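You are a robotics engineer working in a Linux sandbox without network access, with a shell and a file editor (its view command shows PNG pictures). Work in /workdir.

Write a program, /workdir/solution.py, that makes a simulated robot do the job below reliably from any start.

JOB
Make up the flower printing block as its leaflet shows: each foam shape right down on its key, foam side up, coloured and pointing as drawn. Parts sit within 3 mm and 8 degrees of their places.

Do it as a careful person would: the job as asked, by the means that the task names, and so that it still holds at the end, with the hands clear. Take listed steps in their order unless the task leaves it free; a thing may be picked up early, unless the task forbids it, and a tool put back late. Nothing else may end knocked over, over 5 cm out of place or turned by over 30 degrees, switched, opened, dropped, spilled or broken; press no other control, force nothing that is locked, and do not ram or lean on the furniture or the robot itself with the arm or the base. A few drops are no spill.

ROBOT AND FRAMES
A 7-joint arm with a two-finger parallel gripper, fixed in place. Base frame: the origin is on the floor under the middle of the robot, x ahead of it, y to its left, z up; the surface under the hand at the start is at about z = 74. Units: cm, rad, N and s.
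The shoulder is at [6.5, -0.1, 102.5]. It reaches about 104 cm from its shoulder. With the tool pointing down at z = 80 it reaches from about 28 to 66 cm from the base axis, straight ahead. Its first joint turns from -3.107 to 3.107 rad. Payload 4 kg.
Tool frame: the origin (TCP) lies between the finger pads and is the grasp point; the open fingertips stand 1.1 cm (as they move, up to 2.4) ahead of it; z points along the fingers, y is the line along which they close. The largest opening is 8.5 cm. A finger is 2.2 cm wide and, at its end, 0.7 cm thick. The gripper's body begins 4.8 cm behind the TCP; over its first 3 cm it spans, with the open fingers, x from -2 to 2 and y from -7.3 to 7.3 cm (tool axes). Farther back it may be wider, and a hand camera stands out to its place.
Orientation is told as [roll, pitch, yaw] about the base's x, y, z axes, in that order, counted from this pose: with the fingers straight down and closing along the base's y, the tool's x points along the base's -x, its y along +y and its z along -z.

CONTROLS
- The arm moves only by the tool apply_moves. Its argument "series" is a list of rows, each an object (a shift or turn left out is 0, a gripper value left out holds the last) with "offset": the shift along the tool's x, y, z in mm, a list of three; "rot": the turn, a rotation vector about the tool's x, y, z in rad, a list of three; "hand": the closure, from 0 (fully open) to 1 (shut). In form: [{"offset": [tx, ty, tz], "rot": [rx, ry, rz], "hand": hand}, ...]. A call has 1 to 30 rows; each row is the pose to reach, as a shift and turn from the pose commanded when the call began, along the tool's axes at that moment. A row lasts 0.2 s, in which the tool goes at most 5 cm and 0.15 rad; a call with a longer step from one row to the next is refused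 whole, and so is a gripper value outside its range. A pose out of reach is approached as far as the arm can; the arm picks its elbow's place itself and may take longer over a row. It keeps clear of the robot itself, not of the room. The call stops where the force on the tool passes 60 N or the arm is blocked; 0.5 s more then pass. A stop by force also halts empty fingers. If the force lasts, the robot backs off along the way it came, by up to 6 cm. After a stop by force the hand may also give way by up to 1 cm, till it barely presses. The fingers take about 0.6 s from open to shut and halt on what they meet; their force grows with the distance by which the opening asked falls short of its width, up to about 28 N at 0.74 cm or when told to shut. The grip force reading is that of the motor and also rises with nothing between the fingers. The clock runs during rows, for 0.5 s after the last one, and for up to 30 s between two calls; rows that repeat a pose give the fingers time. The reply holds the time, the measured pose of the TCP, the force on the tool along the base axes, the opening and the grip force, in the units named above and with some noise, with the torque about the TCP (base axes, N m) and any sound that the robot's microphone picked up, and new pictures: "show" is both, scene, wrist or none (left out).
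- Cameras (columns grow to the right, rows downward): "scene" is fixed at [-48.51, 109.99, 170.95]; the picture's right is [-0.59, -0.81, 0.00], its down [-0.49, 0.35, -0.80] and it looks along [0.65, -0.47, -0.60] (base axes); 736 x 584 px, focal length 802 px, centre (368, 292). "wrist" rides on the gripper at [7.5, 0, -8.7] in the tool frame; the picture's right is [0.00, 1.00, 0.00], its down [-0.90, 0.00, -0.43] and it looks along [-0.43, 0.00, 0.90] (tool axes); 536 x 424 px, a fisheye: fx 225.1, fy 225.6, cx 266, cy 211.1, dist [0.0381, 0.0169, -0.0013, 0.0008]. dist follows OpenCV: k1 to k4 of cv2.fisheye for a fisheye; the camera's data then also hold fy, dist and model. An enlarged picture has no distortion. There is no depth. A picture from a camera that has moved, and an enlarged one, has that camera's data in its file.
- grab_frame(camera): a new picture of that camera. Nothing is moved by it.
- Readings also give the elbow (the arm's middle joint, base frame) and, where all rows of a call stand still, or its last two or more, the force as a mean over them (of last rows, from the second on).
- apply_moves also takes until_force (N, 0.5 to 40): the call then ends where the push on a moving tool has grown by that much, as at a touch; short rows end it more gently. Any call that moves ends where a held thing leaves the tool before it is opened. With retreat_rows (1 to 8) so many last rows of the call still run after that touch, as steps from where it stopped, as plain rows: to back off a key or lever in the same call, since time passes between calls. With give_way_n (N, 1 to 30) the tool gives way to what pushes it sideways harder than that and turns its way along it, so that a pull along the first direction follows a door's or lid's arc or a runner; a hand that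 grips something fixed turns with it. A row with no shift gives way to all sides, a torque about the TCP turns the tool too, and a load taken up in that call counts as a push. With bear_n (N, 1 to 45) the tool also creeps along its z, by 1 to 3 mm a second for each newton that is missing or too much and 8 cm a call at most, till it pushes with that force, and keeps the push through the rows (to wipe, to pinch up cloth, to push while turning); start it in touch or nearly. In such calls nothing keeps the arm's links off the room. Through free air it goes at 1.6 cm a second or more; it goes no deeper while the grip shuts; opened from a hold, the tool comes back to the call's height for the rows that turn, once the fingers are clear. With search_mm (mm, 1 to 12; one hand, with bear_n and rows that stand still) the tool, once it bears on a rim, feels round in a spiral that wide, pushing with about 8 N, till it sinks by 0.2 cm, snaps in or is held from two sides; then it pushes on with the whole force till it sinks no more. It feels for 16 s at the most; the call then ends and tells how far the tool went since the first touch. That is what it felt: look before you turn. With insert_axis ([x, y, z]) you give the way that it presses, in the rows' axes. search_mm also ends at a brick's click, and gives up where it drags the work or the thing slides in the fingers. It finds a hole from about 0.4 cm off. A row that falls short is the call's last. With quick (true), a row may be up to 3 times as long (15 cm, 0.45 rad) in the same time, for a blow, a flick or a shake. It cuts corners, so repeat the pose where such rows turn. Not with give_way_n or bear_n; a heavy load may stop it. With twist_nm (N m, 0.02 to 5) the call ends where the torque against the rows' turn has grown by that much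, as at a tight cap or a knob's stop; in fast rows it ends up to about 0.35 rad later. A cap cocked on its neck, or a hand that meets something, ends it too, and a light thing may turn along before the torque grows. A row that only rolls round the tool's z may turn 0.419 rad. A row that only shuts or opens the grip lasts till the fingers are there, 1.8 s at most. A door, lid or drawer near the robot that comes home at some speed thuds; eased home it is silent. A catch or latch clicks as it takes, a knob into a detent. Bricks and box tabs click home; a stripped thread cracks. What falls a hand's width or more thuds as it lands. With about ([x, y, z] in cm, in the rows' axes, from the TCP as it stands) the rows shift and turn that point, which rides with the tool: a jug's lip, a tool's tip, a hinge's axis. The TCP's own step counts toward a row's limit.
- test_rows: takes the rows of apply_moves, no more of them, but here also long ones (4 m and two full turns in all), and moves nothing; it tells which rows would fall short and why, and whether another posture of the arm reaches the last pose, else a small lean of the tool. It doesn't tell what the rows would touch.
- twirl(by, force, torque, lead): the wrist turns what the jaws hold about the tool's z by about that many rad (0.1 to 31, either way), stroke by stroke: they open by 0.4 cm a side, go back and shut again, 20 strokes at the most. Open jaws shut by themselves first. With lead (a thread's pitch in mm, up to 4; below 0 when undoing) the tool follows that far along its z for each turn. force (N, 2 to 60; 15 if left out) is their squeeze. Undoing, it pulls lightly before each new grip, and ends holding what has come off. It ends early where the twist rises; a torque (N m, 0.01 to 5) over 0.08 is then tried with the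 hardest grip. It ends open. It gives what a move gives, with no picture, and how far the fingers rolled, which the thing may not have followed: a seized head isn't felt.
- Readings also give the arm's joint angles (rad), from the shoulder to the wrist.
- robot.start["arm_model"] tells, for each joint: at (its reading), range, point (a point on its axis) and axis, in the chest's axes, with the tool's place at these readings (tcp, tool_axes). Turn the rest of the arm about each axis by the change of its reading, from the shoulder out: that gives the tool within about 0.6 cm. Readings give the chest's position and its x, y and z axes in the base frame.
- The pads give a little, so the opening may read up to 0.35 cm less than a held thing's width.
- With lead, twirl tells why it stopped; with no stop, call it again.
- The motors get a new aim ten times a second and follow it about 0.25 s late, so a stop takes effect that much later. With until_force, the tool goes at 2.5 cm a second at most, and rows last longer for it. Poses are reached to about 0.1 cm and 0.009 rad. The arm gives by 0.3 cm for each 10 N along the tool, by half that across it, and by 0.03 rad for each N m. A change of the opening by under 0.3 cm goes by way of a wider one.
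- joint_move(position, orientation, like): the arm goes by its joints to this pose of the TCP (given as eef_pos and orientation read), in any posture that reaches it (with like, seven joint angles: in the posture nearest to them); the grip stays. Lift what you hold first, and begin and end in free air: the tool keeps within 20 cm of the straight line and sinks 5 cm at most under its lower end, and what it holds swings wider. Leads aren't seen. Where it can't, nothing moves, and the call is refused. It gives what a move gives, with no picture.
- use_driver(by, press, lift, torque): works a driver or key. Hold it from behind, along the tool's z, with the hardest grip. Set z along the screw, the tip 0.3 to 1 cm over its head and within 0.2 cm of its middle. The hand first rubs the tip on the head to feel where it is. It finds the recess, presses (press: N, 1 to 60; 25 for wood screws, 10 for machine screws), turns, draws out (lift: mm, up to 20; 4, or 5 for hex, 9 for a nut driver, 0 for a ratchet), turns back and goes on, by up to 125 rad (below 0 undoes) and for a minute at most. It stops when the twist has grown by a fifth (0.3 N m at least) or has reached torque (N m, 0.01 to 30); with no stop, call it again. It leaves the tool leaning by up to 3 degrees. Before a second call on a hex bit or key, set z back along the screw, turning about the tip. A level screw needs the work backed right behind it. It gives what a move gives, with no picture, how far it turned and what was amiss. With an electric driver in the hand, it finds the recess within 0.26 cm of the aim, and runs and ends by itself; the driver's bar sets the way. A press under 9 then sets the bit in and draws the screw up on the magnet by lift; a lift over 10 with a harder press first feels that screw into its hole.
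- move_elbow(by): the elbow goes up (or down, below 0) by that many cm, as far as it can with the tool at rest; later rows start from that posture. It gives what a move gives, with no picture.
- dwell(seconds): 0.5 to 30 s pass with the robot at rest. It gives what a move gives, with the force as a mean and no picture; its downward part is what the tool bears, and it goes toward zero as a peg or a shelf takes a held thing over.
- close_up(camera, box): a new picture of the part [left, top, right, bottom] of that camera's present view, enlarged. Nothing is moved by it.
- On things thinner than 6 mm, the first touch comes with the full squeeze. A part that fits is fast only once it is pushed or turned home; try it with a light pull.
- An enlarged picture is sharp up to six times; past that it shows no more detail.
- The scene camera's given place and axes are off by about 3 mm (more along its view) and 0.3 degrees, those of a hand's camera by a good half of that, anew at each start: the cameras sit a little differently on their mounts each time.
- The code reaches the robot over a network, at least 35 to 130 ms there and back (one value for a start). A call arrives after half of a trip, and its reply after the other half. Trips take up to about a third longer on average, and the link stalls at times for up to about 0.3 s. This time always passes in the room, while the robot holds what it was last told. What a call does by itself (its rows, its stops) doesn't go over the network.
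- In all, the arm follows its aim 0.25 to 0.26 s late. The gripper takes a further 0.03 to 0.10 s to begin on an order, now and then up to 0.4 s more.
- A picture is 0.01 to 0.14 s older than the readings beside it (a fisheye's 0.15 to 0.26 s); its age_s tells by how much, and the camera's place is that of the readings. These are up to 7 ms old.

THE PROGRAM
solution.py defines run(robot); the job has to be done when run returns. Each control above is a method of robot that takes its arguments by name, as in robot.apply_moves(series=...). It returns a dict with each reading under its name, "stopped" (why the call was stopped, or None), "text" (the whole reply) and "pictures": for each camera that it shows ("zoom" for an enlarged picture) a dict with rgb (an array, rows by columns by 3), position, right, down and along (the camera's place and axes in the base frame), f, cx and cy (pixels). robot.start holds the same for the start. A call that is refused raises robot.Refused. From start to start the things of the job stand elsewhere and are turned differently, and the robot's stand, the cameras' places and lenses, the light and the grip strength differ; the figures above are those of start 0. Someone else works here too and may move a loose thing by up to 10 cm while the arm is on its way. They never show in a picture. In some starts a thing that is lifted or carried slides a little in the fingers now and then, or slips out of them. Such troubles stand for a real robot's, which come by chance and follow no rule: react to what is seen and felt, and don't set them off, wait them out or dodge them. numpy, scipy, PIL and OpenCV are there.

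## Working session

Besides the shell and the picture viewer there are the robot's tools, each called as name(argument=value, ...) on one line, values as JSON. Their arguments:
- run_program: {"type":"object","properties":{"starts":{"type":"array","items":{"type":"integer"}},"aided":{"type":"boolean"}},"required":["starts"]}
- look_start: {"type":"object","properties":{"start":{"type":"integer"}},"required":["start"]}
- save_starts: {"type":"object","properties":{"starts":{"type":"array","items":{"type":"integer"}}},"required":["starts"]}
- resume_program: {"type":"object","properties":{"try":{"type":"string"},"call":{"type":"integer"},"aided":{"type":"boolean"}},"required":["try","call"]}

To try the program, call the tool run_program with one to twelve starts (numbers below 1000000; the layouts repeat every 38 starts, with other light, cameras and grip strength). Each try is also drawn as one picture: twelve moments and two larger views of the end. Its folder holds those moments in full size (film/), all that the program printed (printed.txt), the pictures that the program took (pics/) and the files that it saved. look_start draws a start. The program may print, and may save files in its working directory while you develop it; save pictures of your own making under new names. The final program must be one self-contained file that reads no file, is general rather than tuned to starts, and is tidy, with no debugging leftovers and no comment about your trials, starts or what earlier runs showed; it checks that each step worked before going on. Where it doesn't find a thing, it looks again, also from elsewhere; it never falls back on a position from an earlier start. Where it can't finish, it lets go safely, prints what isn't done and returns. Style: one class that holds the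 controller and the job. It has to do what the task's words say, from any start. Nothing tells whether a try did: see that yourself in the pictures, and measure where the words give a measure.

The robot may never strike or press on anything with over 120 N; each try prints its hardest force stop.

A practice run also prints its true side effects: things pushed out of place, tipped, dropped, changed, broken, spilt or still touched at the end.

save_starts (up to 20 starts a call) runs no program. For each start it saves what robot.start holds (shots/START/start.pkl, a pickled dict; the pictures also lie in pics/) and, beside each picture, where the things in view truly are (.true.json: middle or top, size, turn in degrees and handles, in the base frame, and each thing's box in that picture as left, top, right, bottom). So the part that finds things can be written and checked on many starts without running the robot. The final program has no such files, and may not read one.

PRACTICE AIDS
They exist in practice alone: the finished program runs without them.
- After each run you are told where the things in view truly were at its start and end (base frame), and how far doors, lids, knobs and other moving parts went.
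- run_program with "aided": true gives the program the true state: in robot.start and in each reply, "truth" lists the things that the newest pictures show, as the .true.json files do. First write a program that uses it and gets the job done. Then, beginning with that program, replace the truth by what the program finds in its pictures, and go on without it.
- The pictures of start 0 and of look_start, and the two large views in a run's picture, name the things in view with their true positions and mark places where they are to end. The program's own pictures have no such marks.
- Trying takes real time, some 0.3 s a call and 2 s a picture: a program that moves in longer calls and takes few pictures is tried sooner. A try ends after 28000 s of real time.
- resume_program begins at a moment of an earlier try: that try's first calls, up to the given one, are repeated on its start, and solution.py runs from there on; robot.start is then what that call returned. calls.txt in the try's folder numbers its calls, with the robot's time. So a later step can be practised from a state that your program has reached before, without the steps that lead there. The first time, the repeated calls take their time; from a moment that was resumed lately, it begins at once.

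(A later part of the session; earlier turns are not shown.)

```bash
cd /workdir && sed -n 420,860p core.py
```

```text
        u, v = np.meshgrid(*[np.arange(-38, 38.1, cell)] * 2)
        best = (-np.inf, None)
        for yaw in np.radians(np.arange(0, 180, 2.5)):
            x, y = abs(u * np.cos(yaw) + v * np.sin(yaw)), abs(v * np.cos(yaw) - u * np.sin(yaw))
            on_block = (x < BLOCK_HALF[0]) & (y < BLOCK_HALF[1])
            on_board = (x < BOARD_HALF[0]) & (y < BOARD_HALF[1])
            grey = on_board & ((x > BLOCK_HALF[0] + 1) | (y > BLOCK_HALF[1] + 1))
            table = ~on_board & (x < BOARD_HALF[0]) & (y < BOARD_HALF[1] + 4)
            score = (cv2.filter2D(layers[0], -1, 0.4 * on_block / on_block.sum())
                     + cv2.filter2D(layers[1], -1, 0.15 * table / table.sum() - 0.45 * grey / grey.sum()))
            if score.max() > best[0]:
                best = (score.max(), level_pose([*grid[score.argmax()], face], yaw))
        return best

    def rim_points(self, view, search):
        """Pixels on the block's rim, within `search` cm of where it is expected, side by side."""
        red = cv2.GaussianBlur(view.rgb[..., 0].astype(np.float32), (0, 0), 0.8)
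        eye = transform(inv(self.block), view.pose[:3, 3])
        found = []
        for axis, sign in ((0, 1), (0, -1), (1, 1), (1, -1)):
            if sign * eye[axis] > BLOCK_HALF[axis]:
                continue
            rim = np.full((40, 3), BLOCK_RIM_Z)
            rim[:, axis] = sign * BLOCK_HALF[axis]
            rim[:, 1 - axis] = np.linspace(-0.95, 0.95, 40) * BLOCK_HALF[1 - axis]
            outward = np.arange(-search, search, 0.02)
            across = rim[:, None] + outward[:, None] * sign * np.eye(3)[axis]
            pixels = self.project(view, transform(self.block, across))
            profile = map_coordinates(red, pixels.T[::-1], order=3, cval=np.nan).T
            covered = map_coordinates(view.hidden, pixels.T[::-1], order=0).any(0)
            fall = profile[:, :-4] - profile[:, 4:]
            good = ~covered & (np.nan_to_num(fall.max(1) / (profile.max(1) + 1)) > 0.08)
            if good.sum() >= 8:
                found.append((axis, sign, pixels[good, fall[good].argmax(1) + 2]))
        return found

    def fit_block(self, views, with_camera):
        """Fit the block's pose, and if asked the hand camera's mounting, to the block's rim.

        Returns the block's pose and whether the rim was seen to agree with it."""
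        before = self.block

        def apply(values):
            self.block = before @ level_pose(values[:3], values[3])
            if with_camera:
                self.mount_error = pose(turn(values[7:]), values[4:7])
                for view in views:
                    view.pose = view.given @ self.mount_error

        def misfit(values):
            apply(values)
            z = self.block[2, 3] + BLOCK_RIM_Z
            return np.concatenate([
                sign * transform(inv(self.block), self.on_plane(view, pixels, z))[:, axis] - BLOCK_HALF[axis]
                for view, axis, sign, pixels in rims] + [values * weights])

        weights = np.array([0, 0, 0.02, 0, 0.1, 0.1, 0.1, 5, 5, 5] if with_camera else [0, 0, 0.3, 0])
        values, agrees = np.zeros(len(weights)), False
        for search in (1.2, 0.5, 0.25):
            rims = [(view, *side) for view in views for side in self.rim_points(view, search)]
            if len({side[1:3] for side in rims}) < 3:
                agrees = False
                break
            result = least_squares(misfit, values, loss="cauchy", f_scale=search / 6)
            values, agrees = result.x, np.mean(abs(result.fun) < 0.1) > 0.8
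            apply(values)
        fitted, self.block = self.block, before
        return shifted(fitted, (not with_camera) * (self.face_height - fitted[2, 3]) * UP), agrees

    def layout_score(self, view, block):
        """How many keys, or the shapes on them, show where this pose of the block has them."""
        count = 0
        for place in self.places:
            key = block @ place.key
            if place.done:
                pixel = self.project(view, transform(key, [0, 0, 2 * HALF_THICK]))
                count += map_coordinates(self.foam_mask(view, place.kind), pixel[::-1, None], order=0)[0]
            else:
                spots = transform(key, np.vstack([[0, 0, 0.4], at_height(rectangle([1.3, 1.1]), 0)]))
                light = map_coordinates(view.hsv[..., 2], self.project(view, spots).T[::-1], order=1)
                count += light[0] < 0.8 * np.median(light[1:])
        return count

    def look_at_block(self):
        return self.look(self.block[:3, 3], 16.5, 31.0)

    def block_guesses(self):
        """Where the block may be: as the fixed camera has it, then as the hand's sees it from on high."""
        picture = self.robot.grab_frame(camera="scene")["pictures"]["scene"]
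        guesses = [self.match_block(self.as_view(picture, "scene"))]
        if guesses[0][0] > 0.65:
            yield guesses[0][1]
        for azimuth in (1.4, 0.7, 0.0, -0.7):
            self.move(shifted(self.tool, max(0, self.shoulder[2] - self.tool[2, 3]) * UP),
                      self.from_polar(np.r_[42, azimuth, 8, np.clip(self.spin(), -2.6, 2.6), 0, 0, 0]))
            guesses.append(self.match_block(self.zoom(self.tool[:3, 3] * [1, 1, 0] + TABLE_HEIGHT * UP, 45)))
        for _, guess in sorted(guesses, key=lambda each: -each[0])[:2]:
            yield guess

    def find_block(self):
        """Find the block from afar, then from above, and tell its top from its bottom."""
        for guess in self.block_guesses():
            self.block = guess
            self.block = self.match_block(self.look(guess[:3, 3], 30, 36))[1]
            view = self.look_at_block()
            self.block, agrees = self.fit_block([view], with_camera=False)
            headings = [self.block, self.block @ level_pose([0, 0, 0], np.pi)]
            scores = [self.layout_score(view, each) for each in headings]
            if agrees and max(scores) >= 9:
                self.block = headings[int(np.argmax(scores))]
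                return
        raise RuntimeError("the printing block was not found")

    def calibrate(self):
        """Learn how the hand camera truly sits, from views of the block with the hand turned and leaning."""
        first = np.copysign(2.3, self.spin())
        for _ in range(2):
            views = [self.look(transform(self.block, [0, y, 0]), radius, height, spin=share * first,
                               slant=slant, aside=self.block[:3, :3] @ aside)
                     for share, slant, y, radius, height, aside in CALIBRATION_VIEWS]
            block, agrees = self.fit_block(views, with_camera=True)
            if agrees:
                self.block, self.face_height = block, block[2, 3]
                return
            self.mount_error, first = np.eye(4), -first
            self.find_block()
        raise RuntimeError("the hand camera could not be checked against the block")

    def recheck_block(self):
        """Look at the block again, and follow it if it has shifted."""
        view = self.look_at_block()
        block, agrees = self.fit_block([view], with_camera=False)
        if not agrees or self.layout_score(view, block) < 7:
            self.find_block()
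            return
        change = inv(self.block) @ block
        share = 1.0 if norm(change[:2, 3]) > 0.08 or abs(yaw_of(change)) > 0.006 else 0.4
        self.block = self.block @ level_pose(share * change[:3, 3] * [1, 1, 0], share * yaw_of(change))

    def seat_of(self, place):
        """The pose of a shape that sits right down on this key."""
        return self.block @ place.key @ level_pose(HALF_THICK * UP - SHAPES[place.kind].pocket)

    # ------------------------------------------------------------------ heights

    @staticmethod
    def cells(local_points):
        limit = 2 * MAP_HALF / MAP_CELL - 1
        return np.clip((local_points[..., :2] + MAP_HALF) / MAP_CELL, 0, limit).astype(np.int32)

    def height_map(self):
        """Heights over the block's face of the table, the board, the block and what is on its keys."""
        heights = np.full((2 * MAP_HALF[::-1] / MAP_CELL).astype(int), TABLE_Z, np.float32)
        solids = [(rectangle(BOARD_HALF), BOARD_Z), (rectangle([10.3, 7.3]), STOP_Z),
                  (rectangle([5.3, 14.3]), STOP_Z), (rectangle(BLOCK_HALF), 0.0)]
        for place in self.places:
            shape = SHAPES[place.kind]
            outline = shape.outline - shape.pocket[:2] if place.done else rectangle(KEY_HALF)
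            solids.append((transform(place.key, at_height(outline, 0)),
                           2 * HALF_THICK if place.done else KEY_HEIGHT))
        for outline, z in solids:
            cv2.fillConvexPoly(heights, self.cells(outline), z)
        return heights

    def over_ground(self, heights, points):
        local = transform(inv(self.block), points)
        cells = self.cells(local)
        return local[..., 2] - heights[cells[..., 1], cells[..., 0]]

    def obstacle_map(self, piece):
        """The height map, a little widened, with the other coloured things seen beside this piece."""
        heights = self.height_map()
        view = piece.views[0]
        coloured = np.any([self.foam_mask(view, kind) for kind in SHAPES], axis=0).astype(np.uint8)
        own = cv2.convexHull(self.project(view, transform(piece.pose, SHAPES[piece.kind].corners)).astype(np.int32))
        cv2.fillConvexPoly(coloured, own, 0)
        cv2.polylines(coloured, [own], True, 0, 13)
        coloured = cv2.morphologyEx(coloured, cv2.MORPH_OPEN, np.ones((7, 7), np.uint8))
        top = max(piece.pose[2, 3] + HALF_THICK, self.block[2, 3] + BOARD_Z + 2 * HALF_THICK)
        cells = self.cells(transform(inv(self.block), self.on_plane(view, np.argwhere(coloured)[:, ::-1], top)))
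        np.maximum.at(heights, (cells[:, 1], cells[:, 0]), top - self.block[2, 3])
        return cv2.dilate(heights, cv2.getStructuringElement(cv2.MORPH_ELLIPSE, (5, 5)))

    # ------------------------------------------------------------------ seeing the shapes

    @staticmethod
    def foam_mask(view, kind):
        shape = SHAPES[kind]
        hue, saturation, _ = cv2.split(view.hsv)
        coloured = (shape.hues[0] < hue) & (hue < shape.hues[2]) & (saturation > shape.saturation)
        return (coloured & (view.hidden == 0)).astype(np.uint8)

    @staticmethod
    def border(patch, hidden):
        """Points on a patch's border in mixed order, and whether none of it is hidden or cut off."""
        unseen = cv2.copyMakeBorder(hidden[1:-1, 1:-1], 1, 1, 1, 1, cv2.BORDER_CONSTANT, value=1)
        unseen = cv2.dilate(unseen, np.ones((7, 7), np.uint8))
        points = np.vstack([np.argwhere(np.diff(patch, axis=1)) + [0, 0.5],
                            np.argwhere(np.diff(patch, axis=0)) + [0.5, 0]])
        clear = unseen[tuple(points.astype(int).T)] == 0
        return np.random.default_rng(0).permutation(points[clear, ::-1]), clear.all()

    def blobs(self, view, kind, z):
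        """Patches of this shape's colour and of a possible size, taken to lie at height z."""
        shape, mask = SHAPES[kind], self.foam_mask(view, kind)
        found = []
        for contour in cv2.findContours(mask, cv2.RETR_EXTERNAL, cv2.CHAIN_APPROX_NONE)[0]:
            if len(contour) < 16:
                continue
            outline = self.on_plane(view, contour[:, 0], z)[:, :2].astype(np.float32)
            area, length = cv2.contourArea(outline), max(cv2.minAreaRect(outline)[1])
            if not (0.25 < area < 2.0 * shape.area and 1.0 < length < 8.5):
                continue
            patch = cv2.drawContours(np.zeros_like(mask), [contour], 0, 1, cv2.FILLED)
            border, whole = self.border(patch, view.hidden)
            off_hue = abs(np.median(view.hsv[..., 0][patch > 0]) - shape.hues[1])
            if len(border) > 15 and off_hue < 20:
                pixel = np.argwhere(patch).mean(0)[::-1]
                found.append(SimpleNamespace(
                    view=view, mask=patch, contour=border, whole=whole, pixel=pixel, outline=outline,
                    position=self.on_plane(view, pixel, z)[0], area=area, off_hue=off_hue))
        return found

    @staticmethod
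    def foam_edges(shape, eye):
        """The edges that bound the visible foam, for an eye given in the shape's frame."""
        facing = ((eye[:2] - shape.outline) * shape.normals).sum(1) > 0
        top, foot = at_height(shape.outline, HALF_THICK), at_height(shape.outline, FOAM_FROM)
        rim, upright = facing != (eye[2] > HALF_THICK), facing != np.roll(facing, 1)
        return (np.vstack([top[rim], foot[facing], foot[upright]]),
                np.vstack([np.roll(top, -1, 0)[rim], np.roll(foot, -1, 0)[facing], top[upright]]))

    def contour_misfit(self, shape, guess, view, pixels):
        """Each contour pixel's distance in cm from the foam's outline, and its slope against the pose."""
        starts, ends = (transform(guess, each) for each in
                        self.foam_edges(shape, transform(inv(guess), view.pose[:3, 3])))
        if not len(starts):
            return np.ones(len(pixels)), np.zeros((len(pixels), 6))
        first = self.project(view, starts)
        along = self.project(view, ends) - first
        apart = pixels[:, None] - first
        share = np.clip((apart * along).sum(-1) / ((along ** 2).sum(-1) + 1e-9), 0, 1)
        apart = apart - share[..., None] * along
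        each, nearest = np.arange(len(pixels)), (apart ** 2).sum(-1).argmin(1)
        apart = apart[each, nearest] + 1e-9
        points = starts[nearest] + share[each, nearest, None] * (ends - starts)[nearest]
        seen = (points - view.pose[:3, 3]) @ view.pose[:3, :3]
        distance = norm(apart, axis=1)
        way = apart / distance[:, None]
        slope = np.c_[way, -(way * seen[:, :2]).sum(1) / seen[:, 2]] @ view.pose[:3, :3].T
        return distance * seen[:, 2] / view.f, np.c_[slope, np.cross(points - guess[:3, 3], slope)]

    def fit_shape(self, kind, start, blobs, slack, samples=300, scales=(0.3, 0.15, 0.06, 0.03)):
        """Fit a shape's pose to its patches. `slack` is how far it is expected to be from `start`:
        along and about the base's x, y and z."""
        guess, stiffness = start.copy(), 1 / np.square(slack)
        contours = [blob.contour[:samples] for blob in blobs]
        for scale in np.repeat(scales, 4):
            drift = np.r_[guess[:3, 3] - start[:3, 3], turn_of(guess[:3, :3] @ start[:3, :3].T)]
            matrix, vector = np.diag(stiffness), -stiffness * drift
            for blob, pixels in zip(blobs, contours):
                distance, slope = self.contour_misfit(SHAPES[kind], guess, blob.view, pixels)
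                weight = 12 / len(pixels) / (scale ** 2 + distance ** 2) / (1 + (distance / scale / 4) ** 2)
                matrix += slope.T * weight @ slope
                vector += slope.T * weight @ distance
            step = np.linalg.solve(matrix, vector)
            step /= max(1.0, norm(step[3:]) / 0.35)
            guess = pose(turn(step[3:]) @ guess[:3, :3], guess[:3, 3] + step[:3])
        return guess

    def overlap(self, kind, guess, blobs):
        """How well the foam of a shape in this pose covers its patches: 1 is perfectly."""
        shape, both, either = SHAPES[kind], 0.0, 0.0
        top, foot = at_height(shape.outline, HALF_THICK), at_height(shape.outline, FOAM_FROM)
        sides = np.stack([top, foot, np.roll(foot, -1, 0), np.roll(top, -1, 0)], 1)
        for blob in blobs:
            view = blob.view
            eye = transform(inv(guess), view.pose[:3, 3])
            faces = list(sides[((eye[:2] - shape.outline) * shape.normals).sum(1) > 0])
            drawn = np.zeros_like(blob.mask)
            for face in faces + [top] * int(eye[2] > HALF_THICK):
                corners = np.clip(self.project(view, transform(guess, face)), -5000, 5000)
                cv2.fillConvexPoly(drawn, np.round(16 * corners).astype(np.int32), 1, shift=4)
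            drawn[view.hidden > 0] = 0
            pixel_area = (norm(eye) / view.f) ** 2
            both += np.count_nonzero(drawn & blob.mask) * pixel_area
            either += np.count_nonzero(drawn | blob.mask) * pixel_area
        return both / max(either, 1e-9)

    def solve_pose(self, kind, blobs, any_side):
        """The best pose for these patches: foam up, or with `any_side` lying in any way."""
        shape = SHAPES[kind]
        middle = blobs[0].position
        if len(blobs) > 1:
            rays = [unit(self.rays(blob.view, blob.pixel)[0]) for blob in blobs]
            across = [np.eye(3) - np.outer(ray, ray) for ray in rays]
            middle = np.linalg.solve(
                sum(across) + 0.002 * np.eye(3),
                sum(a @ blob.view.pose[:3, 3] for a, blob in zip(across, blobs)) + 0.002 * middle)
        lies = [np.eye(3)]
        if any_side:
            normals = shape.normals[np.argsort(-shape.lengths, kind="stable")[:4]]
            lies += [turn_onto(np.r_[normal, 0], -UP) for normal in normals] + [turn([np.pi, 0, 0])]
        foam_middle = np.r_[shape.outline.mean(0) / 2, 0.5]
        slack = [3, 3, 0.7, 0.7, 0.7, 2]

        def ranked(starts):
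            fits = [self.fit_shape(kind, each, blobs, slack, 60, (0.3, 0.1)) for each in starts]
            return sorted(fits, key=lambda each: -self.overlap(kind, each, blobs))

        rotations = [turn(yaw * UP) @ lie for lie in lies for yaw in np.radians(np.arange(0, 360, 30))]
        best = ranked([pose(each, middle - each @ foam_middle) for each in rotations])[:3]
        leans = at_height(arc(np.arange(0, 360, 60), 0.45), 0)
        best = ranked(best + [pose(turn(lean) @ best[0][:3, :3], best[0][:3, 3]) for lean in leans])[:3]
        best = [self.fit_shape(kind, each, blobs, slack, scales=(0.1, 0.04)) for each in best]
        return max(best, key=lambda each: self.overlap(kind, each, blobs))

    def settle(self, piece):
        """If the piece lies flat on the table or the board, refit it at exactly that height."""
        levels = self.block[2, 3] + HALF_THICK + np.array([TABLE_Z, BOARD_Z, 0.0])
        level = levels[np.argmin(abs(levels - piece.pose[2, 3]))]
        start = level_pose([*piece.pose[:2, 3], level], yaw_of(piece.pose))
        starts = [start @ level_pose([0, 0, 0], np.radians(a)) for a in (-6, 0, 6)]
        fits = [self.fit_shape(piece.kind, each, piece.blobs, [2, 2, 1e-3, 1e-4, 1e-4, 1],
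                               scales=(0.1, 0.03, 0.015)) for each in starts]
        misfits = [self.mean_misfit(piece.kind, each, piece.blobs) for each in fits]
        piece.flat = (min(misfits) < self.mean_misfit(piece.kind, piece.pose, piece.blobs) + 0.015
                      and tilt_of(piece.pose) < 0.2)
        if piece.flat:
            piece.pose = fits[int(np.argmin(misfits))]
        piece.match = self.overlap(piece.kind, piece.pose, piece.blobs)

    def mean_misfit(self, kind, guess, blobs):
        return np.mean([np.minimum(self.contour_misfit(SHAPES[kind], guess, blob.view, blob.contour)[0], 0.2).mean()
                        for blob in blobs])

    def is_placed(self, kind, position):
        return any(place.done and place.kind == kind and norm((self.seat_of(place)[:3, 3] - position)[:2]) < 1.6
                   for place in self.places)

    def loose_blob(self, view, kind, position, within):
        """The patch nearest to this position that is not a shape already on its key."""
        near = [(norm(blob.position - position) + 2 * max(0, 1 - 3 * blob.area / SHAPES[kind].area), i, blob)
                for i, blob in enumerate(self.blobs(view, kind, position[2]))
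                if norm(blob.position - position) < within and not self.is_placed(kind, blob.position)]
        return min(near)[2] if near else None

    def inspect(self, kind, position):
        """Look closely at a sighting. Returns the piece with its pose, or None if it isn't there."""
        for _ in range(2):
            view = self.look(position, 6.5, 20.0, opening=6.0)
            blob = self.loose_blob(view, kind, position, 8.0)
            if blob is None:
                return None
            off_middle, position = norm(blob.position - position), blob.position
            if blob.whole and off_middle < 3.0:
                break
        piece = SimpleNamespace(kind=kind, views=[view], blobs=[blob])
        piece.pose = self.solve_pose(kind, piece.blobs, any_side=False)
        self.settle(piece)
        if not (piece.flat and piece.match > 0.93):
            spread = np.cov(blob.outline.T)
            across = np.r_[np.linalg.eigh(spread)[1][:, 0], 0]
            for side in (8.0, -8.0):
                view = self.look(position, 5.5, 19.0, aside=side * across)
                blob = self.loose_blob(view, kind, position, 3.0)
                piece.blobs += [blob] if blob else []
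            piece.pose = self.solve_pose(kind, piece.blobs, any_side=True)
            self.settle(piece)
        gap = self.over_ground(self.height_map(), transform(piece.pose, SHAPES[kind].corners)).min()
        return piece if piece.match > 0.75 and -1.2 < gap < 1.5 else None

    def note_sightings(self, view):
        """Remember the loose shapes that this picture may show."""
        z = self.block[2, 3] + BOARD_Z + 1.0
        for kind, shape in SHAPES.items():
            for blob in self.blobs(view, kind, z):
                x, y, _ = transform(inv(self.block), blob.position)
                if abs(x) < BLOCK_HALF[0] and abs(y) < BLOCK_HALF[1]:
                    blob.position = self.on_plane(view, blob.pixel, self.block[2, 3] + 2 * HALF_THICK)[0]
                if abs(x) > 46 or not -26 < y < 33 or self.is_placed(kind, blob.position):
                    continue
                solidity = blob.area / cv2.contourArea(cv2.convexHull(blob.outline))
                doubt = (0.5 * abs(np.log(blob.area / shape.area / 1.1)) + 4 * (1 - solidity)
                         + (blob.off_hue / 14) ** 2 + (not blob.whole)
                         + 0.15 * max(0, abs(x) - BOARD_HALF[0] - 2))
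                self.add_sighting(kind, blob.position, doubt)

    def add_sighting(self, kind, position, doubt):
        same = [each for each in self.sightings if each.kind == kind and norm(each.position - position) < 3]
        if all(doubt <= each.doubt for each in same):
            self.sightings = [each for each in self.sightings if not any(each is other for other in same)]
            self.sightings.append(SimpleNamespace(kind=kind, position=position, doubt=doubt))

    def survey(self, round_number=0):
        """Look over the whole work area; later rounds look from other sides."""
        self.sightings = []
        aside = np.r_[arc([round_number * 125], 12.0 * bool(round_number))[0], 0]
        for x, y in ((-25, -9), (-25, 14), (0, 17), (25, 14), (25, -9), (0, -9)):
            point = transform(self.block, [x, y, BOARD_Z])
            self.note_sightings(self.look(point, 21.0, 32.0, aside=aside, opening=FULL_OPENING))

    def find(self, kind):
        """A loose piece of this kind, closely seen."""
        for round_number in range(4):
            if round_number:
                self.survey(round_number - 1)
            for _ in range(5):
                candidates = [each for each in self.sightings if each.kind == kind and each.doubt < 2 + 2 * round_number]
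                if not candidates:
                    break
                sighting = min(candidates, key=lambda each: each.doubt + 0.004 * norm(each.position - self.tool[:3, 3]))
                self.sightings = [each for each in self.sightings if each is not sighting]
                piece = self.inspect(kind, sighting.position)
                if piece:
                    return piece
                if sighting.doubt < 1:
                    self.note_sightings(self.look(sighting.position, 18.0, 30.0))
        return None

    # ------------------------------------------------------------------ planning grasps

    @staticmethod
    def grips(shape, up):
        """The ways to pinch a shape, in its frame: the closing axis, the width and the points touched.

        One that stands on edge, as `up` tells, can also be pinched by its top, across its thickness."""
        narrowest = np.ptp(shape.outline[:, 1])
        levels = np.linspace(-HALF_THICK, HALF_THICK, 14)
        found = []
        for normal in [*shape.normals, np.array([1.0, 0.0])]:
            if any(abs(normal @ grip.axis[:2]) > 0.999 for grip in found):
                continue
            tangent = np.array([-normal[1], normal[0]])
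            depth, run = shape.outline @ normal, shape.outline @ tangent
            spans = [run[depth > depth.max() - 0.01], run[depth < depth.min() + 0.01]]
            low, high = max(span.min() for span in spans), min(span.max() for span in spans)
            width = np.ptp(depth)
            skew = max(0, low - high) / width
            if skew > 0.25:
                continue
```

```bash
cd /workdir && sed -n 860,1300p core.py
```

```text
                continue
            middle = (low + high) / 2
            touched = [np.array([[*(side * normal + np.clip(middle, span.min(), span.max()) * tangent), z]
                                 for z in levels]) for side, span in zip((depth.max(), depth.min()), spans)]
            firm = high - low > 0.2 and width < narrowest + 0.05
            found.append(SimpleNamespace(
                axis=np.r_[normal, 0], width=width, touched=touched, firm=firm,
                cost=0.0 if firm else 0.4 + 0.4 * (high - low < 0.2) + 6 * skew))
        if abs(up[2]) < 0.6:
            rise = shape.outline @ unit(up[:2])
            top = shape.outline[rise > rise.max() - 0.1].mean(0)
            band = top - np.outer(np.linspace(0, 0.7, 14), unit(up[:2]))
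            found.append(SimpleNamespace(axis=UP, width=2 * HALF_THICK, firm=False, cost=0.0,
                                         touched=[at_height(band, HALF_THICK), at_height(band, -HALF_THICK)]))
        return found

    def set_down_leans(self, kind, hold, width):
        """Ways to lean the hand so that the held piece comes down as nearly foam up as may be:
        costs, and the directions in the tool frame that then point up."""
        normal, corners = hold[:3, 2], SHAPES[kind].corners @ hold[:3, :3].T
        leans = np.vstack([arc(np.arange(0, 360, 10), angle) for angle in np.radians(np.arange(4, 66, 4))])
        ups = np.vstack([normal, -UP, Rotation.from_rotvec(at_height(leans, 0)).apply(-UP)])
        left = np.arccos(np.clip(ups @ normal, -1, 1))
        lean = np.arccos(np.clip(-ups[:, 2], -1, 1))

        # Let go, it falls flat if its weight lies behind the corner on which it stands.
        foot = corners[(corners @ ups.T).argmin(0)]
        weight = hold[:3, :3] @ SHAPES[kind].pocket / 2
        downhill = (normal - np.cos(left)[:, None] * ups) / np.maximum(np.sin(left), 1e-6)[:, None]
        behind = np.where(left < 0.3, 1.0, ((foot - weight) * downhill).sum(1) * (left < 1.5))

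        # How far it has to drop if the hand comes down first. Lying on a finger, it must not.
        hand = np.vstack([self.hand_points(width), self.hand_points(width + 2 * RELEASE)])
        margin = 0.08 + 0.12 * np.maximum(0, -hand[:, 2:])
        drop = ((foot + hold[:3, 3]) * ups).sum(1) - (hand @ ups.T - margin).min(0)
        most = 0.0 if abs(normal[1]) > 0.7 else 0.6
        costs = (1.5 * left + 4 * np.maximum(left - 1.5, 0) + 3 * np.clip(1 - behind / 0.3, 0, 1)
                 + 0.5 * lean ** 2 + 4 * np.maximum(drop, 0) + 100 * (lean > 1.15) + 100 * (drop > most))
        return costs, ups

    def grasp_attitudes(self, piece):
        """Every attitude of the hand worth trying on this piece, the most natural first."""
        rotation, found = piece.pose[:3, :3], []
        for grip in self.grips(SHAPES[piece.kind], rotation[2]):
            axis = rotation @ grip.axis
            if abs(axis[2]) > 0.7:
                continue
            middle = transform(piece.pose, np.mean(grip.touched, axis=(0, 1)))
            down = unit(axis * axis[2] - UP)
            square = np.arctan2(np.cross(down, -rotation[:, 2]) @ axis, -down @ rotation[:, 2])
            pitches = [*np.radians([0, 8, -8, 16, -16, 25, -25, 35, -35, 45, -45, 55, -55])]
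            pitches += [square] * int(0.05 < abs(square) < 0.9)
            for pitch in pitches:
                for roll in np.radians([0, 7, -7, 14, -14]):
                    along = turn(pitch * axis) @ down
                    x_axis = np.cross(axis, along)
                    attitude = turn(roll * x_axis) @ np.c_[x_axis, axis, along]
                    cost = grip.cost + 0.8 * tilt_of(-attitude) + 5 * abs(roll)
                    direct = piece.flat and grip.firm and pitch == roll == 0
                    for flip in (1, -1):
                        found.append(SimpleNamespace(
                            grip=grip, middle=middle, attitude=attitude * [flip, flip, 1],
                            direct=direct, cost=cost + 2 * (not direct)))
        return sorted(found, key=lambda each: each.cost)

    def deepest_grasp(self, piece, option, heights):
        """The best free place for the fingers in this attitude, with its cost; None if there is none."""
        grip, attitude = option.grip, option.attitude
        touched = [(transform(piece.pose, side) - option.middle) @ attitude for side in grip.touched]
        tip = self.tip(grip.width)
        lowest = min(side[:, 2].max() for side in touched)
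        places = np.array([(x, 0, lowest - short - tip) for x in (0, 0.4, -0.4, 0.8, -0.8)
                           for short in np.arange(0.0, 1.3, 0.05)])
        reach = np.min([np.where(abs(side[:, 0] - places[:, :1]) < 1.0,
                                 np.clip(places[:, 2:] + tip - side[:, 2], 0, 1), 0).max(1)
                        * np.mean((abs(side[:, 0] - places[:, :1]) < 1.0), axis=1) ** 0.5
                        for side in touched], axis=0)
        best = None
        for room, clearance, penalty in ((0.7, 0.18, 0.0), (0.35, 0.18, 0.5), (0.3, 0.04, 1.5)):
            opening = min(grip.width + 2 * room, FULL_OPENING)
            hand = np.vstack([self.hand_points(opening), self.hand_points(grip.width)])
            margin = clearance + 0.15 * np.maximum(0, -hand[:, 2])
            points = option.middle + (places[:, None] + hand) @ attitude.T
            free = (self.over_ground(heights, points) > margin).all(1) & (reach > 0.28)
            costs = penalty + 5 * (1 - reach) ** 1.5 + 1.5 * places[:, 0] ** 2 - 0.01 * places[:, 2]
            for i in np.flatnonzero(free):
                if best is None or costs[i] < best.cost:
                    best = SimpleNamespace(tool=pose(attitude, option.middle + attitude @ places[i]), cost=costs[i],
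                                           opening=opening, width=grip.width, direct=option.direct and reach[i] > 0.8)
        return best

    def plan_grasps(self, piece, place):
        """Grasps for this piece, best first. A direct one also suits setting it on its key."""
        heights, spin, plans = self.obstacle_map(piece), self.spin(), []
        for option in self.grasp_attitudes(piece):
            if len(plans) >= 6 and option.cost > sorted(plan.cost for plan in plans)[1]:
                break
            rough = pose(option.attitude, option.middle - 1.9 * option.attitude[:, 2])
            if not (self.in_reach(rough) and self.in_reach(self.backed_off(rough))):
                continue
            plan = self.deepest_grasp(piece, option, heights)
            if plan is None:
                continue
            hold = inv(plan.tool) @ piece.pose
            plan.direct = plan.direct and bool(self.seating_poses(place, hold))
            plan.cost += option.cost + 0.12 * abs(self.to_polar(plan.tool)[3] - spin)
            if plan.direct:
                plan.cost += 0.05 * min(abs(self.to_polar(each)[3] - self.to_polar(plan.tool)[3])
                                        for each in self.seating_poses(place, hold))
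            else:
                plan.cost += 2 * option.direct + self.set_down_leans(piece.kind, hold, plan.width)[0].min()
            plans.append(plan)
        return sorted(plans, key=lambda plan: plan.cost)

    @staticmethod
    def backed_off(tool, distance=3.2):
        return shifted(tool, -distance * tool[:3, 2])

    def seating_poses(self, place, hold):
        """The reachable tool poses that put the held piece on its key."""
        symmetry = SHAPES[place.kind].symmetry
        tools = [self.seat_of(place) @ level_pose([0, 0, 0], 2 * np.pi * i / symmetry) @ inv(hold)
                 for i in range(symmetry)]
        return [tool for tool in tools if self.in_reach(tool)]

    # ------------------------------------------------------------------ handling

    def pick(self, piece, place):
        """Take the piece up, and tell whether it can go straight to its key."""
        for _ in range(3):
            plans = self.plan_grasps(piece, place)[:8]
            plan = next((each for each in plans
                         if self.can_go(*self.way_to(self.backed_off(each.tool)), each.tool)), None)
            if plan is None:
                raise RuntimeError("no way to grasp the " + piece.kind)
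            self.travel(self.backed_off(plan.tool), plan.opening)
            before = piece.pose
            self.confirm(piece)
            change = inv(before) @ piece.pose
            if piece.flat and plan.direct or norm(change[:3, 3]) < 0.3 and tilt_of(change) < 0.1:
                break
        grasp = piece.pose @ inv(before) @ plan.tool
        self.move(self.backed_off(grasp, 1.8))
        if self.feel(grasp, force=5.0, step=0.3):
            if (grasp[:3, 3] - self.tool[:3, 3]) @ grasp[:3, 2] > 0.35:
                raise RuntimeError("the fingers met something on the way down")
            self.move(self.backed_off(self.tool, 0.15))
        hold = inv(self.tool) @ piece.pose
        hold[1, 3] = (inv(grasp) @ piece.pose)[1, 3]
        self.set_opening(plan.width - SQUEEZE)
        if abs(self.opening - plan.width) > 0.35:
            raise RuntimeError("the fingers did not close on the " + piece.kind)
        self.held = SimpleNamespace(kind=piece.kind, pose=hold, width=self.opening)
        inward = unit((self.block[:3, 3] - self.tool[:3, 3]) * [1, 1, 0])
        self.move(shifted(self.aim, 2.0 * UP), self.raised(shifted(self.aim, 1.5 * inward)), step=1.5)
        return plan.direct and piece.flat

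    def confirm(self, piece):
        """Look once more from just above the piece, and refine its pose."""
        view = self.zoom(piece.pose[:3, 3], 4.5)
        blob = self.loose_blob(view, piece.kind, transform(piece.pose, 0.5 * UP), 2.0)
        if blob is None:
            if tilt_of(piece.pose) > 1.0:
                return
            raise RuntimeError("the %s is no longer where it was" % piece.kind)
        piece.blobs.append(blob)
        piece.pose = self.fit_shape(piece.kind, piece.pose, piece.blobs, [1, 1, 1, 0.5, 0.5, 0.5])
        self.settle(piece)
        if piece.match < 0.75:
            raise RuntimeError("the %s is no longer where it was" % piece.kind)

    def see_hold(self):
        """Measure how the held piece sits in the fingers; tell whether it was seen well."""
        kind, hold = self.held.kind, self.held.pose
        corners = SHAPES[kind].corners
        view = self.zoom(transform(self.tool @ hold, 0.5 * UP), 4.0)
        view.pose = inv(view.tool) @ view.pose
        around = self.project(view, transform(hold, corners * [1.1, 1.2, 1] + 0.5 * np.sign(corners)))
        near = cv2.fillConvexPoly(np.zeros_like(view.hidden), cv2.convexHull(around.astype(np.int32)), 1)
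        mask = cv2.morphologyEx(self.foam_mask(view, kind) * near, cv2.MORPH_OPEN, np.ones((5, 5), np.uint8))
        contours = cv2.findContours(mask, cv2.RETR_EXTERNAL, cv2.CHAIN_APPROX_NONE)[0]
        mask = cv2.drawContours(np.zeros_like(mask), sorted(contours, key=cv2.contourArea)[-1:], -1, 1, cv2.FILLED)
        blobs = [SimpleNamespace(view=view, mask=mask, contour=self.border(mask, view.hidden | (1 - near))[0])]
        if len(blobs[0].contour) < 60:
            return False
        scales = (0.3, 0.1, 0.04, 0.02)
        kept = self.fit_shape(kind, hold, blobs, [0.5, 0.1, 0.01, 0.01, 0.01, 0.3], scales=scales)
        free = self.fit_shape(kind, kept, blobs, [1, 0.2, 0.3, 0.02, 0.3, 0.4], scales=scales)
        misfits = [self.mean_misfit(kind, each, blobs) for each in (kept, free)]
        self.debug_hold(kind, hold, kept, free, misfits, blobs)
        slid = abs(free[2, 3] - kept[2, 3]) > 0.22 or tilt_of(inv(kept) @ free) > 0.06
        found = free if slid and misfits[1] < misfits[0] - 0.006 else kept
        if min(misfits) > 0.05:
            return False
        across = transform(found, corners)[:, 1]
        self.held.pose = shifted(found, [0, -0.7 * (across.min() + across.max()) / 2, 0])
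        return True

    def free_spots(self, near):
        """Places on the board, clear of the other shapes, the nearest first."""
        spots = transform(self.block, [(side * x, y, BOARD_Z) for side in (1, -1)
                                       for x in (15.5, 18, 20.5, 23) for y in np.arange(-10, 11, 2.5)])
        others = np.array([each.position for each in self.sightings if each.doubt < 3] + [[0, 0, 0]])
        room = norm(spots[:, None, :2] - others[:, :2], axis=2).min(1)
        radius = norm((spots - self.shoulder)[:, :2], axis=1)
        costs = (3 * np.maximum(0, 8.0 - room) + 0.05 * norm(spots - near, axis=1)
                 + 0.3 * np.maximum(0, abs(radius - 47) - 10))
        return spots[np.argsort(costs)]

    def set_down(self):
        """Lay the held piece on a free part of the board, foam up if the grip allows it."""
        kind, hold, width, spin = self.held.kind, self.held.pose, self.held.width, self.spin()
        costs, ups = self.set_down_leans(kind, hold, width)
        corners, hand = transform(hold, SHAPES[kind].corners), self.hand_points(width + 2 * RELEASE)
        heights, options = self.height_map(), []
        for rank, spot in enumerate(self.free_spots(self.tool[:3, 3])[:6]):
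            for i in [i for i in np.argsort(costs)[:12] if costs[i] < costs.min() + 50]:
                for yaw in np.radians(np.arange(0, 360, 20)):
                    rotation = turn(yaw * UP) @ TOOL_DOWN @ turn_onto(ups[i], -UP)
                    position = spot - rotation @ hold[:3, 3] * [1, 1, 0]
                    position[2] -= min((np.vstack([corners, hand]) @ rotation[2]).min(), 9)
                    tool = pose(rotation, position)
                    if (self.in_reach(tool) and self.in_reach(self.raised(self.backed_off(tool)))
                            and self.over_ground(heights, transform(tool, hand)).min() > -0.05):
                        polar = self.to_polar(tool)
                        options.append((costs[i] + 0.3 * rank + 0.1 * abs(polar[3] - spin)
                                        + 0.4 * max(0, abs(polar[3]) - 2) * (1 + 3 * norm(polar[4:])),
                                        len(options), tool, spot))
        for _, _, tool, spot in sorted(options)[:12]:
            if self.can_go(*self.way_to(tool), self.backed_off(tool)):
                self.travel(shifted(tool, 1.0 * UP))
                self.feel(shifted(tool, -0.8 * UP), force=3.0, step=0.15)
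                self.move(shifted(self.tool, 0.05 * UP))
                self.let_go()
                self.add_sighting(kind, spot + UP, -1.0)
                return
        raise RuntimeError("no free place to lay the %s down" % kind)

    def let_go(self):
        self.set_opening(self.opening + 2 * RELEASE)
        self.held = None
        self.move(self.backed_off(self.aim, 2.5), step=0.8)

    def press_on(self, tool):
        """Lower the held piece onto its key. Returns how far above its seat it came to rest."""
        clear = tool[2, 3] + KEY_HEIGHT + 0.35
        self.move(shifted(self.aim, max(0, clear - self.aim[2, 3]) * UP),
                  shifted(tool, (max(clear, self.aim[2, 3]) - tool[2, 3]) * UP))
        self.feel(shifted(tool, -0.2 * UP), force=7.0, step=0.12)
        self.debug("press", self.tool[2, 3] - tool[2, 3], tool)
        return self.tool[2, 3] - tool[2, 3]

    def work_in(self, tool):
        """Feel round for the key with the piece bearing on it. Returns the gap that is left."""
        self.command([self.aim] * 3, bear_n=10, search_mm=3)
        self.debug("search", self.tool[2, 3] - tool[2, 3], tool)
        return self.tool[2, 3] - tool[2, 3]

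    def seat(self, place):
        """Set the held piece on its key and let go; tell whether it went down."""
        def nearest_first(tools):
            return sorted(tools, key=lambda each: abs(self.to_polar(each)[3] - self.spin()))

        self.travel(shifted(nearest_first(self.seating_poses(place, self.held.pose))[0], 1.9 * UP))
        tools = self.see_hold() and nearest_first(self.seating_poses(place, self.held.pose))
        if not tools or tilt_of(-tools[0]) > 0.15:
            return False
        if place.kind == "centre":
            # Its slot can't be seen from above, but lies along a pair of corners: try each pair.
            onward = [-np.sign(self.spin()) * (self.to_polar(each)[3] - self.spin()) for each in tools]
            tools = [tools[i] for i in np.argsort(onward) if -0.16 < onward[i] < np.pi - 0.16]
        else:
            tools = tools[:1]
        gaps = []
        for tool in tools:
            gaps.append(self.press_on(tool))
            if gaps[-1] < KEY_HEIGHT - 0.15:
                break
        tool, gap = tools[int(np.argmin(gaps))], gaps[-1]
        if gap > min(gaps):
            gap = self.press_on(tool)
        if SEATED_GAP < gap < KEY_HEIGHT + 0.3:
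            gap = self.work_in(tool)
        if gap > SEATED_GAP:
            self.move(shifted(self.aim, 1.5 * UP))
            return False
        self.feel(shifted(self.aim, -0.6 * UP), force=8.0, step=0.1)
        self.debug("home", self.tool[2, 3] - tool[2, 3], tool)
        self.let_go()
        return True

    # ------------------------------------------------------------------ the job

    def is_seated(self, place, views):
        """Whether these views show the right shape lying level on the block's face, over this key."""
        seat = self.seat_of(place)
        top = transform(seat, HALF_THICK * UP)
        blobs = []
        for view in views:
            near = [blob for blob in self.blobs(view, place.kind, top[2]) if norm(blob.position - top) < 1.5]
            blobs += [max(near, key=lambda blob: blob.area)] if near else []
        if len(blobs) < len(views):
            return False
        found = self.fit_shape(place.kind, seat, blobs, [1, 1, 0.5, 1e-4, 1e-4, 0.5])
        error = inv(seat) @ found
        heading = 0.0 if place.kind == "centre" else abs(yaw_of(error))
        misfit = self.mean_misfit(place.kind, found, blobs)
        self.debug("check " + place.kind, np.r_[error[:3, 3], heading, misfit].round(3), None)
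        return bool(norm(error[:2, 3]) < 0.3 and error[2, 3] < 0.2 and heading < 0.13 and misfit < 0.06)

    def check_places(self, places):
        """Look at these places from two sides, and note which of them hold their shapes properly."""
        middle = np.mean([self.seat_of(place)[:3, 3] for place in places], axis=0)
        radius = 4.0 + max(norm(self.seat_of(place)[:3, 3] - middle) for place in places)
        across = unit(np.cross(UP, middle - self.shoulder))
        views = [self.look(middle, radius, 16 + radius, aside=side * (6 + radius / 3) * across, opening=6.0)
                 for side in (1, -1)]
        self.recheck_block()
        for place in places:
            place.done = self.is_seated(place, views)
            if not place.done:
                self.add_sighting(place.kind, transform(self.seat_of(place), HALF_THICK * UP), -1.0)

    def fill(self, place, piece):
        """Take the piece and set it on its key, or else lay it ready for a better grip."""
        if not self.pick(piece, place):
            self.see_hold()
            self.set_down()
        elif self.seat(place):
            self.check_places([place])
        else:
            self.set_down()
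            self.recheck_block()

    def free_hand(self):
        """Put down what the hand holds, without dropping it, and draw the hand clear."""
        if self.held and self.opening > self.held.width - SQUEEZE / 2:
            try:
                self.set_down()
            except self.troubles:
                floor = self.block[2, 3] + TABLE_Z + self.tip(self.opening)
                self.feel(shifted(self.aim, (floor - self.aim[2, 3]) * UP), force=4.0, step=0.3)
        self.held = None
        self.let_go()

    def recover(self, kind):
        """After a mishap: free the hand, and look where the piece has got to."""
        point = self.tool[:3, 3] * [1, 1, 0] + (self.block[2, 3] - 0.5) * UP
        self.free_hand()
        for aside in ((0, 0, 0), *at_height(arc([0, 120, 240], 14.0), 0)):
            view = self.look(point, 15.0, 26.0, aside=aside, opening=FULL_OPENING)
            self.note_sightings(view)
            blob = self.loose_blob(view, kind, point, 13.0)
            if blob:
                self.add_sighting(kind, blob.position, -0.5)
                break
        self.recheck_block()

    def complete(self, place):
        """Work at one place until its shape is seen to sit there."""
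        for _ in range(ATTEMPTS):
            if place.done:
                return
            try:
                piece = self.find(place.kind)
                if piece is None:
                    print("No loose %s is to be seen." % place.kind)
                    return
                self.fill(place, piece)
            except self.troubles as trouble:
                print("Trying again: %s." % trouble)
                with suppress(*self.troubles):
                    self.recover(place.kind)

    def debug(self, *a):
        pass

    def debug_hold(self, *a):
        pass

    def run(self):
        try:
            self.find_block()
            self.calibrate()
            self.survey()
            for _ in range(3):
                for place in self.places:
                    self.complete(place)
                for group in (self.places[:7], self.places[7:11], self.places[11:]):
                    self.check_places(group)
                if all(place.done for place in self.places):
                    break
        except self.troubles as trouble:
            print("Stopped: %s." % trouble)
        with suppress(*self.troubles):
            if self.held:
                self.free_hand()
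            self.move(shifted(self.aim, max(0, self.face_height + 18 - self.aim[2, 3]) * UP))
        missing = [place.kind for place in self.places if not place.done]
        print("Not done: " + ", ".join(missing) if missing else "All shapes are on their keys.")


def run(robot):
    FlowerBlockJob(robot).run()
```

```bash
cd /workdir && cat dev/hook.py dev/hard.py dev/s1.py mk.py lg.py; ls runs; ls runs/013_start17 | head -20
```

```text
import pickle, time, traceback
NAMES={'centre':'flower centre','purple petal':'purple petal','pink petal':'pink petal','pot':'pot shape','leaf':'leaf shape','stem':'flower stem','raindrop':'raindrop shape'}
class Spy:
    def __init__(s,robot):
        s._r=robot; s.start=robot.start; s.Refused=robot.Refused; s.truth=robot.start.get('truth'); s.t=0; s.n=0; s.last=None
    def __getattr__(s,k):
        def f(**kw):
            r=getattr(s._r,k)(**kw); s.n+=1
            if r.get('truth'): s.truth=r['truth']
            s.t=r.get('t',s.t); s.last=r
            if k=='test_rows' and 'fall short' in r['text']: print('   test_rows:',r['text'][:170])
            if kw.get('search_mm'): print('   search:',r['text'].split('\n')[-1][:250])
            return r
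        return f
class Dev(FlowerBlockJob):
    log=[]; tag=''
    def p(s,*a): print(f'[{s.robot.t:.0f}s c{s.robot.n}]',*a)
    def as_view(s,picture,camera):
        v=super().as_view(picture,camera)
        st=[f.name for f in traceback.extract_stack() if f.name not in('zoom','look','as_view','look_at_block')]
        s.log.append(dict(png=cv2.imencode('.png',picture['rgb'],[cv2.IMWRITE_PNG_COMPRESSION,1])[1],tag=st[-1]+' '+s.tag,pic={k:x for k,x in picture.items() if k!='rgb'},camera=camera,tool=s.tool,opening=s.opening,truth=s.robot.truth,block=s.block,mount_error=s.mount_error,mount=s.mount(),done=[p.done for p in s.places],n=s.robot.n,sightings=list(s.sightings)))
        return v
    def snap(s,tag,r=7):
        t=s.tag; s.tag=tag; s.zoom(transform(s.tool,[0,0,2]),r,'scene'); s.tag=t
    def true(s,kind,X):
        T=[t for t in (s.robot.truth or []) if t['name']==NAMES[kind]]
        if not T: return ''
        t=min(T,key=lambda t:norm(np.array(t['centre'])-X[:3,3]))
        per=360/SHAPES[kind].symmetry
        return f"| err {(X[:3,3]-t['centre']).round(2)} dyaw {(np.degrees(np.arctan2(X[1,0],X[0,0]))-t['yaw']+per/2)%per-per/2:.1f} true tilt {t['tilt']}"
    def calibrate(s):
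        s.p('coarse',s.block[:3,3].round(2),round(np.degrees(yaw_of(s.block)),2))
        super().calibrate()
        s.p('block',s.block[:3,3].round(3),round(np.degrees(yaw_of(s.block)),2),'mount',s.mount_error[:3,3].round(3),turn_of(s.mount_error[:3,:3]).round(4))
    def recheck_block(s):
        b=s.block; super().recheck_block(); c=inv(b)@s.block
        if norm(c[:2,3])>0.05: s.p('  block moved',c[:2,3].round(2),round(np.degrees(yaw_of(c)),2))
    def survey(s,*a):
        super().survey(*a)
        s.p('survey',a,'; '.join(f"{e.kind[:4]} {transform(inv(s.block),e.position)[:2].round().astype(int).tolist()} {e.doubt:.1f}" for e in sorted(s.sightings,key=lambda e:(e.kind,e.doubt)) if e.doubt<3))
    def inspect(s,kind,position):
        s.tag=kind; i=len(s.log); pc=super().inspect(kind,position)
        if pc is None: s.p('inspect',kind,'NONE at',transform(inv(s.block),position)[:2].round(1),'pic',i)
        else: s.p('inspect',kind,transform(inv(s.block),pc.pose[:3,3]).round(1),f'tilt {np.degrees(tilt_of(pc.pose)):.0f} flat {pc.flat} match {pc.match:.2f} pic {i}',s.true(kind,pc.pose))
        return pc
    def plan_grasps(s,piece,place):
        t=time.process_time(); P=super().plan_grasps(piece,place)
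        if not P: s.p('  no plans')
        elif not P[0].direct or P[0].cost>1: q=P[0]; s.p(f'  plan n{len(P)} cost {q.cost:.2f} w {q.width:.2f} open {q.opening:.1f} direct {q.direct} lean {np.degrees(tilt_of(-q.tool)):.0f} cpu {time.process_time()-t:.1f}')
        return P
    def confirm(s,pc):
        super().confirm(pc)
        if not pc.flat or pc.match<.95: s.p(f'  confirm tilt {np.degrees(tilt_of(pc.pose)):.0f} flat {pc.flat} match {pc.match:.2f}',s.true(pc.kind,pc.pose))
    def debug_hold(s,kind,hold,kept,free,m,blobs):
        d=lambda X:np.r_[(X[:3,3]-hold[:3,3]).round(2),np.degrees(turn_of(X[:3,:3]@hold[:3,:3].T)).round(1)].tolist()
        s.log[-1].update(hold=hold,kind=kind)
        s.p('  hold kept',d(kept),'free',d(free),np.round(m,3),'mid',round(np.mean(np.sort(transform(kept,SHAPES[kind].corners)[:,1])[[0,-1]]),2),'pic',len(s.log)-1,s.true(kind,s.tool@kept))
    def debug(s,what,v,tool):
        if tool is None: s.p('  '+what,v)
        else: s.p(f'  {what} gap {v:.2f} dxy',(s.tool[:2,3]-tool[:2,3]).round(2),'F',s.force)
    def set_down(s):
        super().set_down(); s.p(f'  set down, lean {np.degrees(tilt_of(-s.tool)):.0f}')
def make_job(robot): return Dev(Spy(robot))
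def run(robot):
    import io,contextlib
    job=make_job(robot); out=io.StringIO()
    try:
        with contextlib.redirect_stdout(out): job.run()
    finally:
        open('out.txt','w').write(out.getvalue())
        pickle.dump(job.log,open('log.pkl','wb'))
        print('\n'.join(l[:100] for l in out.getvalue().split('\n') if l and l[0] not in '[ ')[-700:]); job.p('END')

def make_job(robot):
    j=Dev(Spy(robot))
    def go():
        j.find_block(); j.calibrate(); j.survey()
        inv_names={v:k for k,v in NAMES.items()}
        for t in robot.start['truth']:
            if t['name'] in inv_names and t['tilt']>3:
                kind=inv_names[t['name']]; place=[p for p in j.places if p.kind==kind][0]
                c=np.array(t['centre']); S=[e for e in j.sightings if e.kind==kind and norm(e.position-c)<4]
                j.p('### hard',kind,t['tilt'],'sighting doubt',[round(e.doubt,1) for e in S])
                j.add_sighting(kind,c+.5*UP,-2); n=0
                for n in range(5):
                    try:
                        pc=j.find(kind)
                        if pc.flat and n: break
                        j.pick(pc,place); j.see_hold(); j.set_down()
                    except j.troubles as e: print('Trying again:',e); j.recover(kind)
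                print('RESULT',kind,t['tilt'],'steps',n)
    j.run=go
    return j
def go(j):
    def let_go(room):
        j.snap('down'); print(j.tool.round(2),j.force)
        j.set_opening(j.opening+2*room); j.snap('open'); print(j.force)
        for i in range(4):
            j.move(j.backed_off(j.aim,.6)); j.snap('back')
    j.let_go=let_go
    j.set_down()
# usage: mk.py rundir logidx snippet.py  -> solution.py that resumes with the state of that log entry; snippet defines go(j)
import sys,pickle,base64,re,numpy as np,zlib
run,idx,snip=sys.argv[1],int(sys.argv[2]),sys.argv[3]
n=int(re.search(r'start(\d+)',run).group(1)); z=pickle.load(open(run+'/log.pkl','rb'))[idx]
d=pickle.load(open(f'shots/{n}/start.pkl','rb'))
for p in d['pictures'].values(): p['rgb']=np.zeros_like(p['rgb'])
st=dict(start=d,**{k:z.get(k) for k in('block','mount_error','mount','done','hold','kind','opening','sightings')})
print('log entry is call',z['n'])
b=base64.b64encode(zlib.compress(pickle.dumps(st))).decode()
open('solution.py','w').write(open('core.py').read()+open('dev/hook.py').read()+f'''
import base64,zlib
ST=pickle.loads(zlib.decompress(base64.b64decode("{b}")))
{open(snip).read()}
def make_job(robot):
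    spy=Spy(robot); real=spy.start; spy.start=ST['start']; j=Dev(spy); j.read(real); j.aim=j.tool
    j.block=ST['block']; j.face_height=j.block[2,3]; j.mount_error=ST['mount_error']; j.mounts=[ST['mount']]*20; j.sightings=ST['sightings'] or []
    for p,d in zip(j.places,ST['done']): p.done=d
    if ST['hold'] is not None: j.held=SimpleNamespace(kind=ST['kind'],pose=ST['hold'],width=ST['opening'])
    j.run=lambda:go(j)
    return j
''')
import pickle,sys,cv2,numpy as np
# usage: lg.py log.pkl cols w idx... (or tag=...)
L=pickle.load(open(sys.argv[1],'rb')); cols,w=int(sys.argv[2]),int(sys.argv[3])
idx=[]
for a in sys.argv[4:]:
    if a.startswith('tag='): idx+=[i for i,z in enumerate(L) if str(z['tag']).startswith(a[4:])]
    elif '-' in a: x,y=a.split('-'); idx+=list(range(int(x),min(int(y)+1,len(L))))
    else: idx.append(int(a))
cells=[]
for k in idx:
    z=L[k]; i=z['rgb'] if 'rgb' in z else cv2.imdecode(z['png'],1)
    i=i[...,::-1]; s=w/max(i.shape[:2])
    i=cv2.resize(i,None,fx=s,fy=s,interpolation=cv2.INTER_AREA)[:w,:w]
    c=np.zeros((w,w,3),np.uint8);c[:i.shape[0],:i.shape[1]]=i
    cv2.putText(c,f"{k} {z['tag']}",(3,12),0,0.42,(0,255,255),1); cells.append(c)
while len(cells)%cols: cells.append(np.zeros((w,w,3),np.uint8))
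cv2.imwrite('/tmp/a.png',np.vstack([np.hstack(cells[i:i+cols]) for i in range(0,len(cells),cols)]))
003_start7
004_start7
005_start7
006_start7
007_start7
008_start11
009_start11
010_start11
011_start15
011_start2
011_start23
011_start7
012_start7
013_start17
013_start2
013_start23
013_start26
calls.txt
film
film.png
log.pkl
out.txt
pics
printed.txt
solution.py
```

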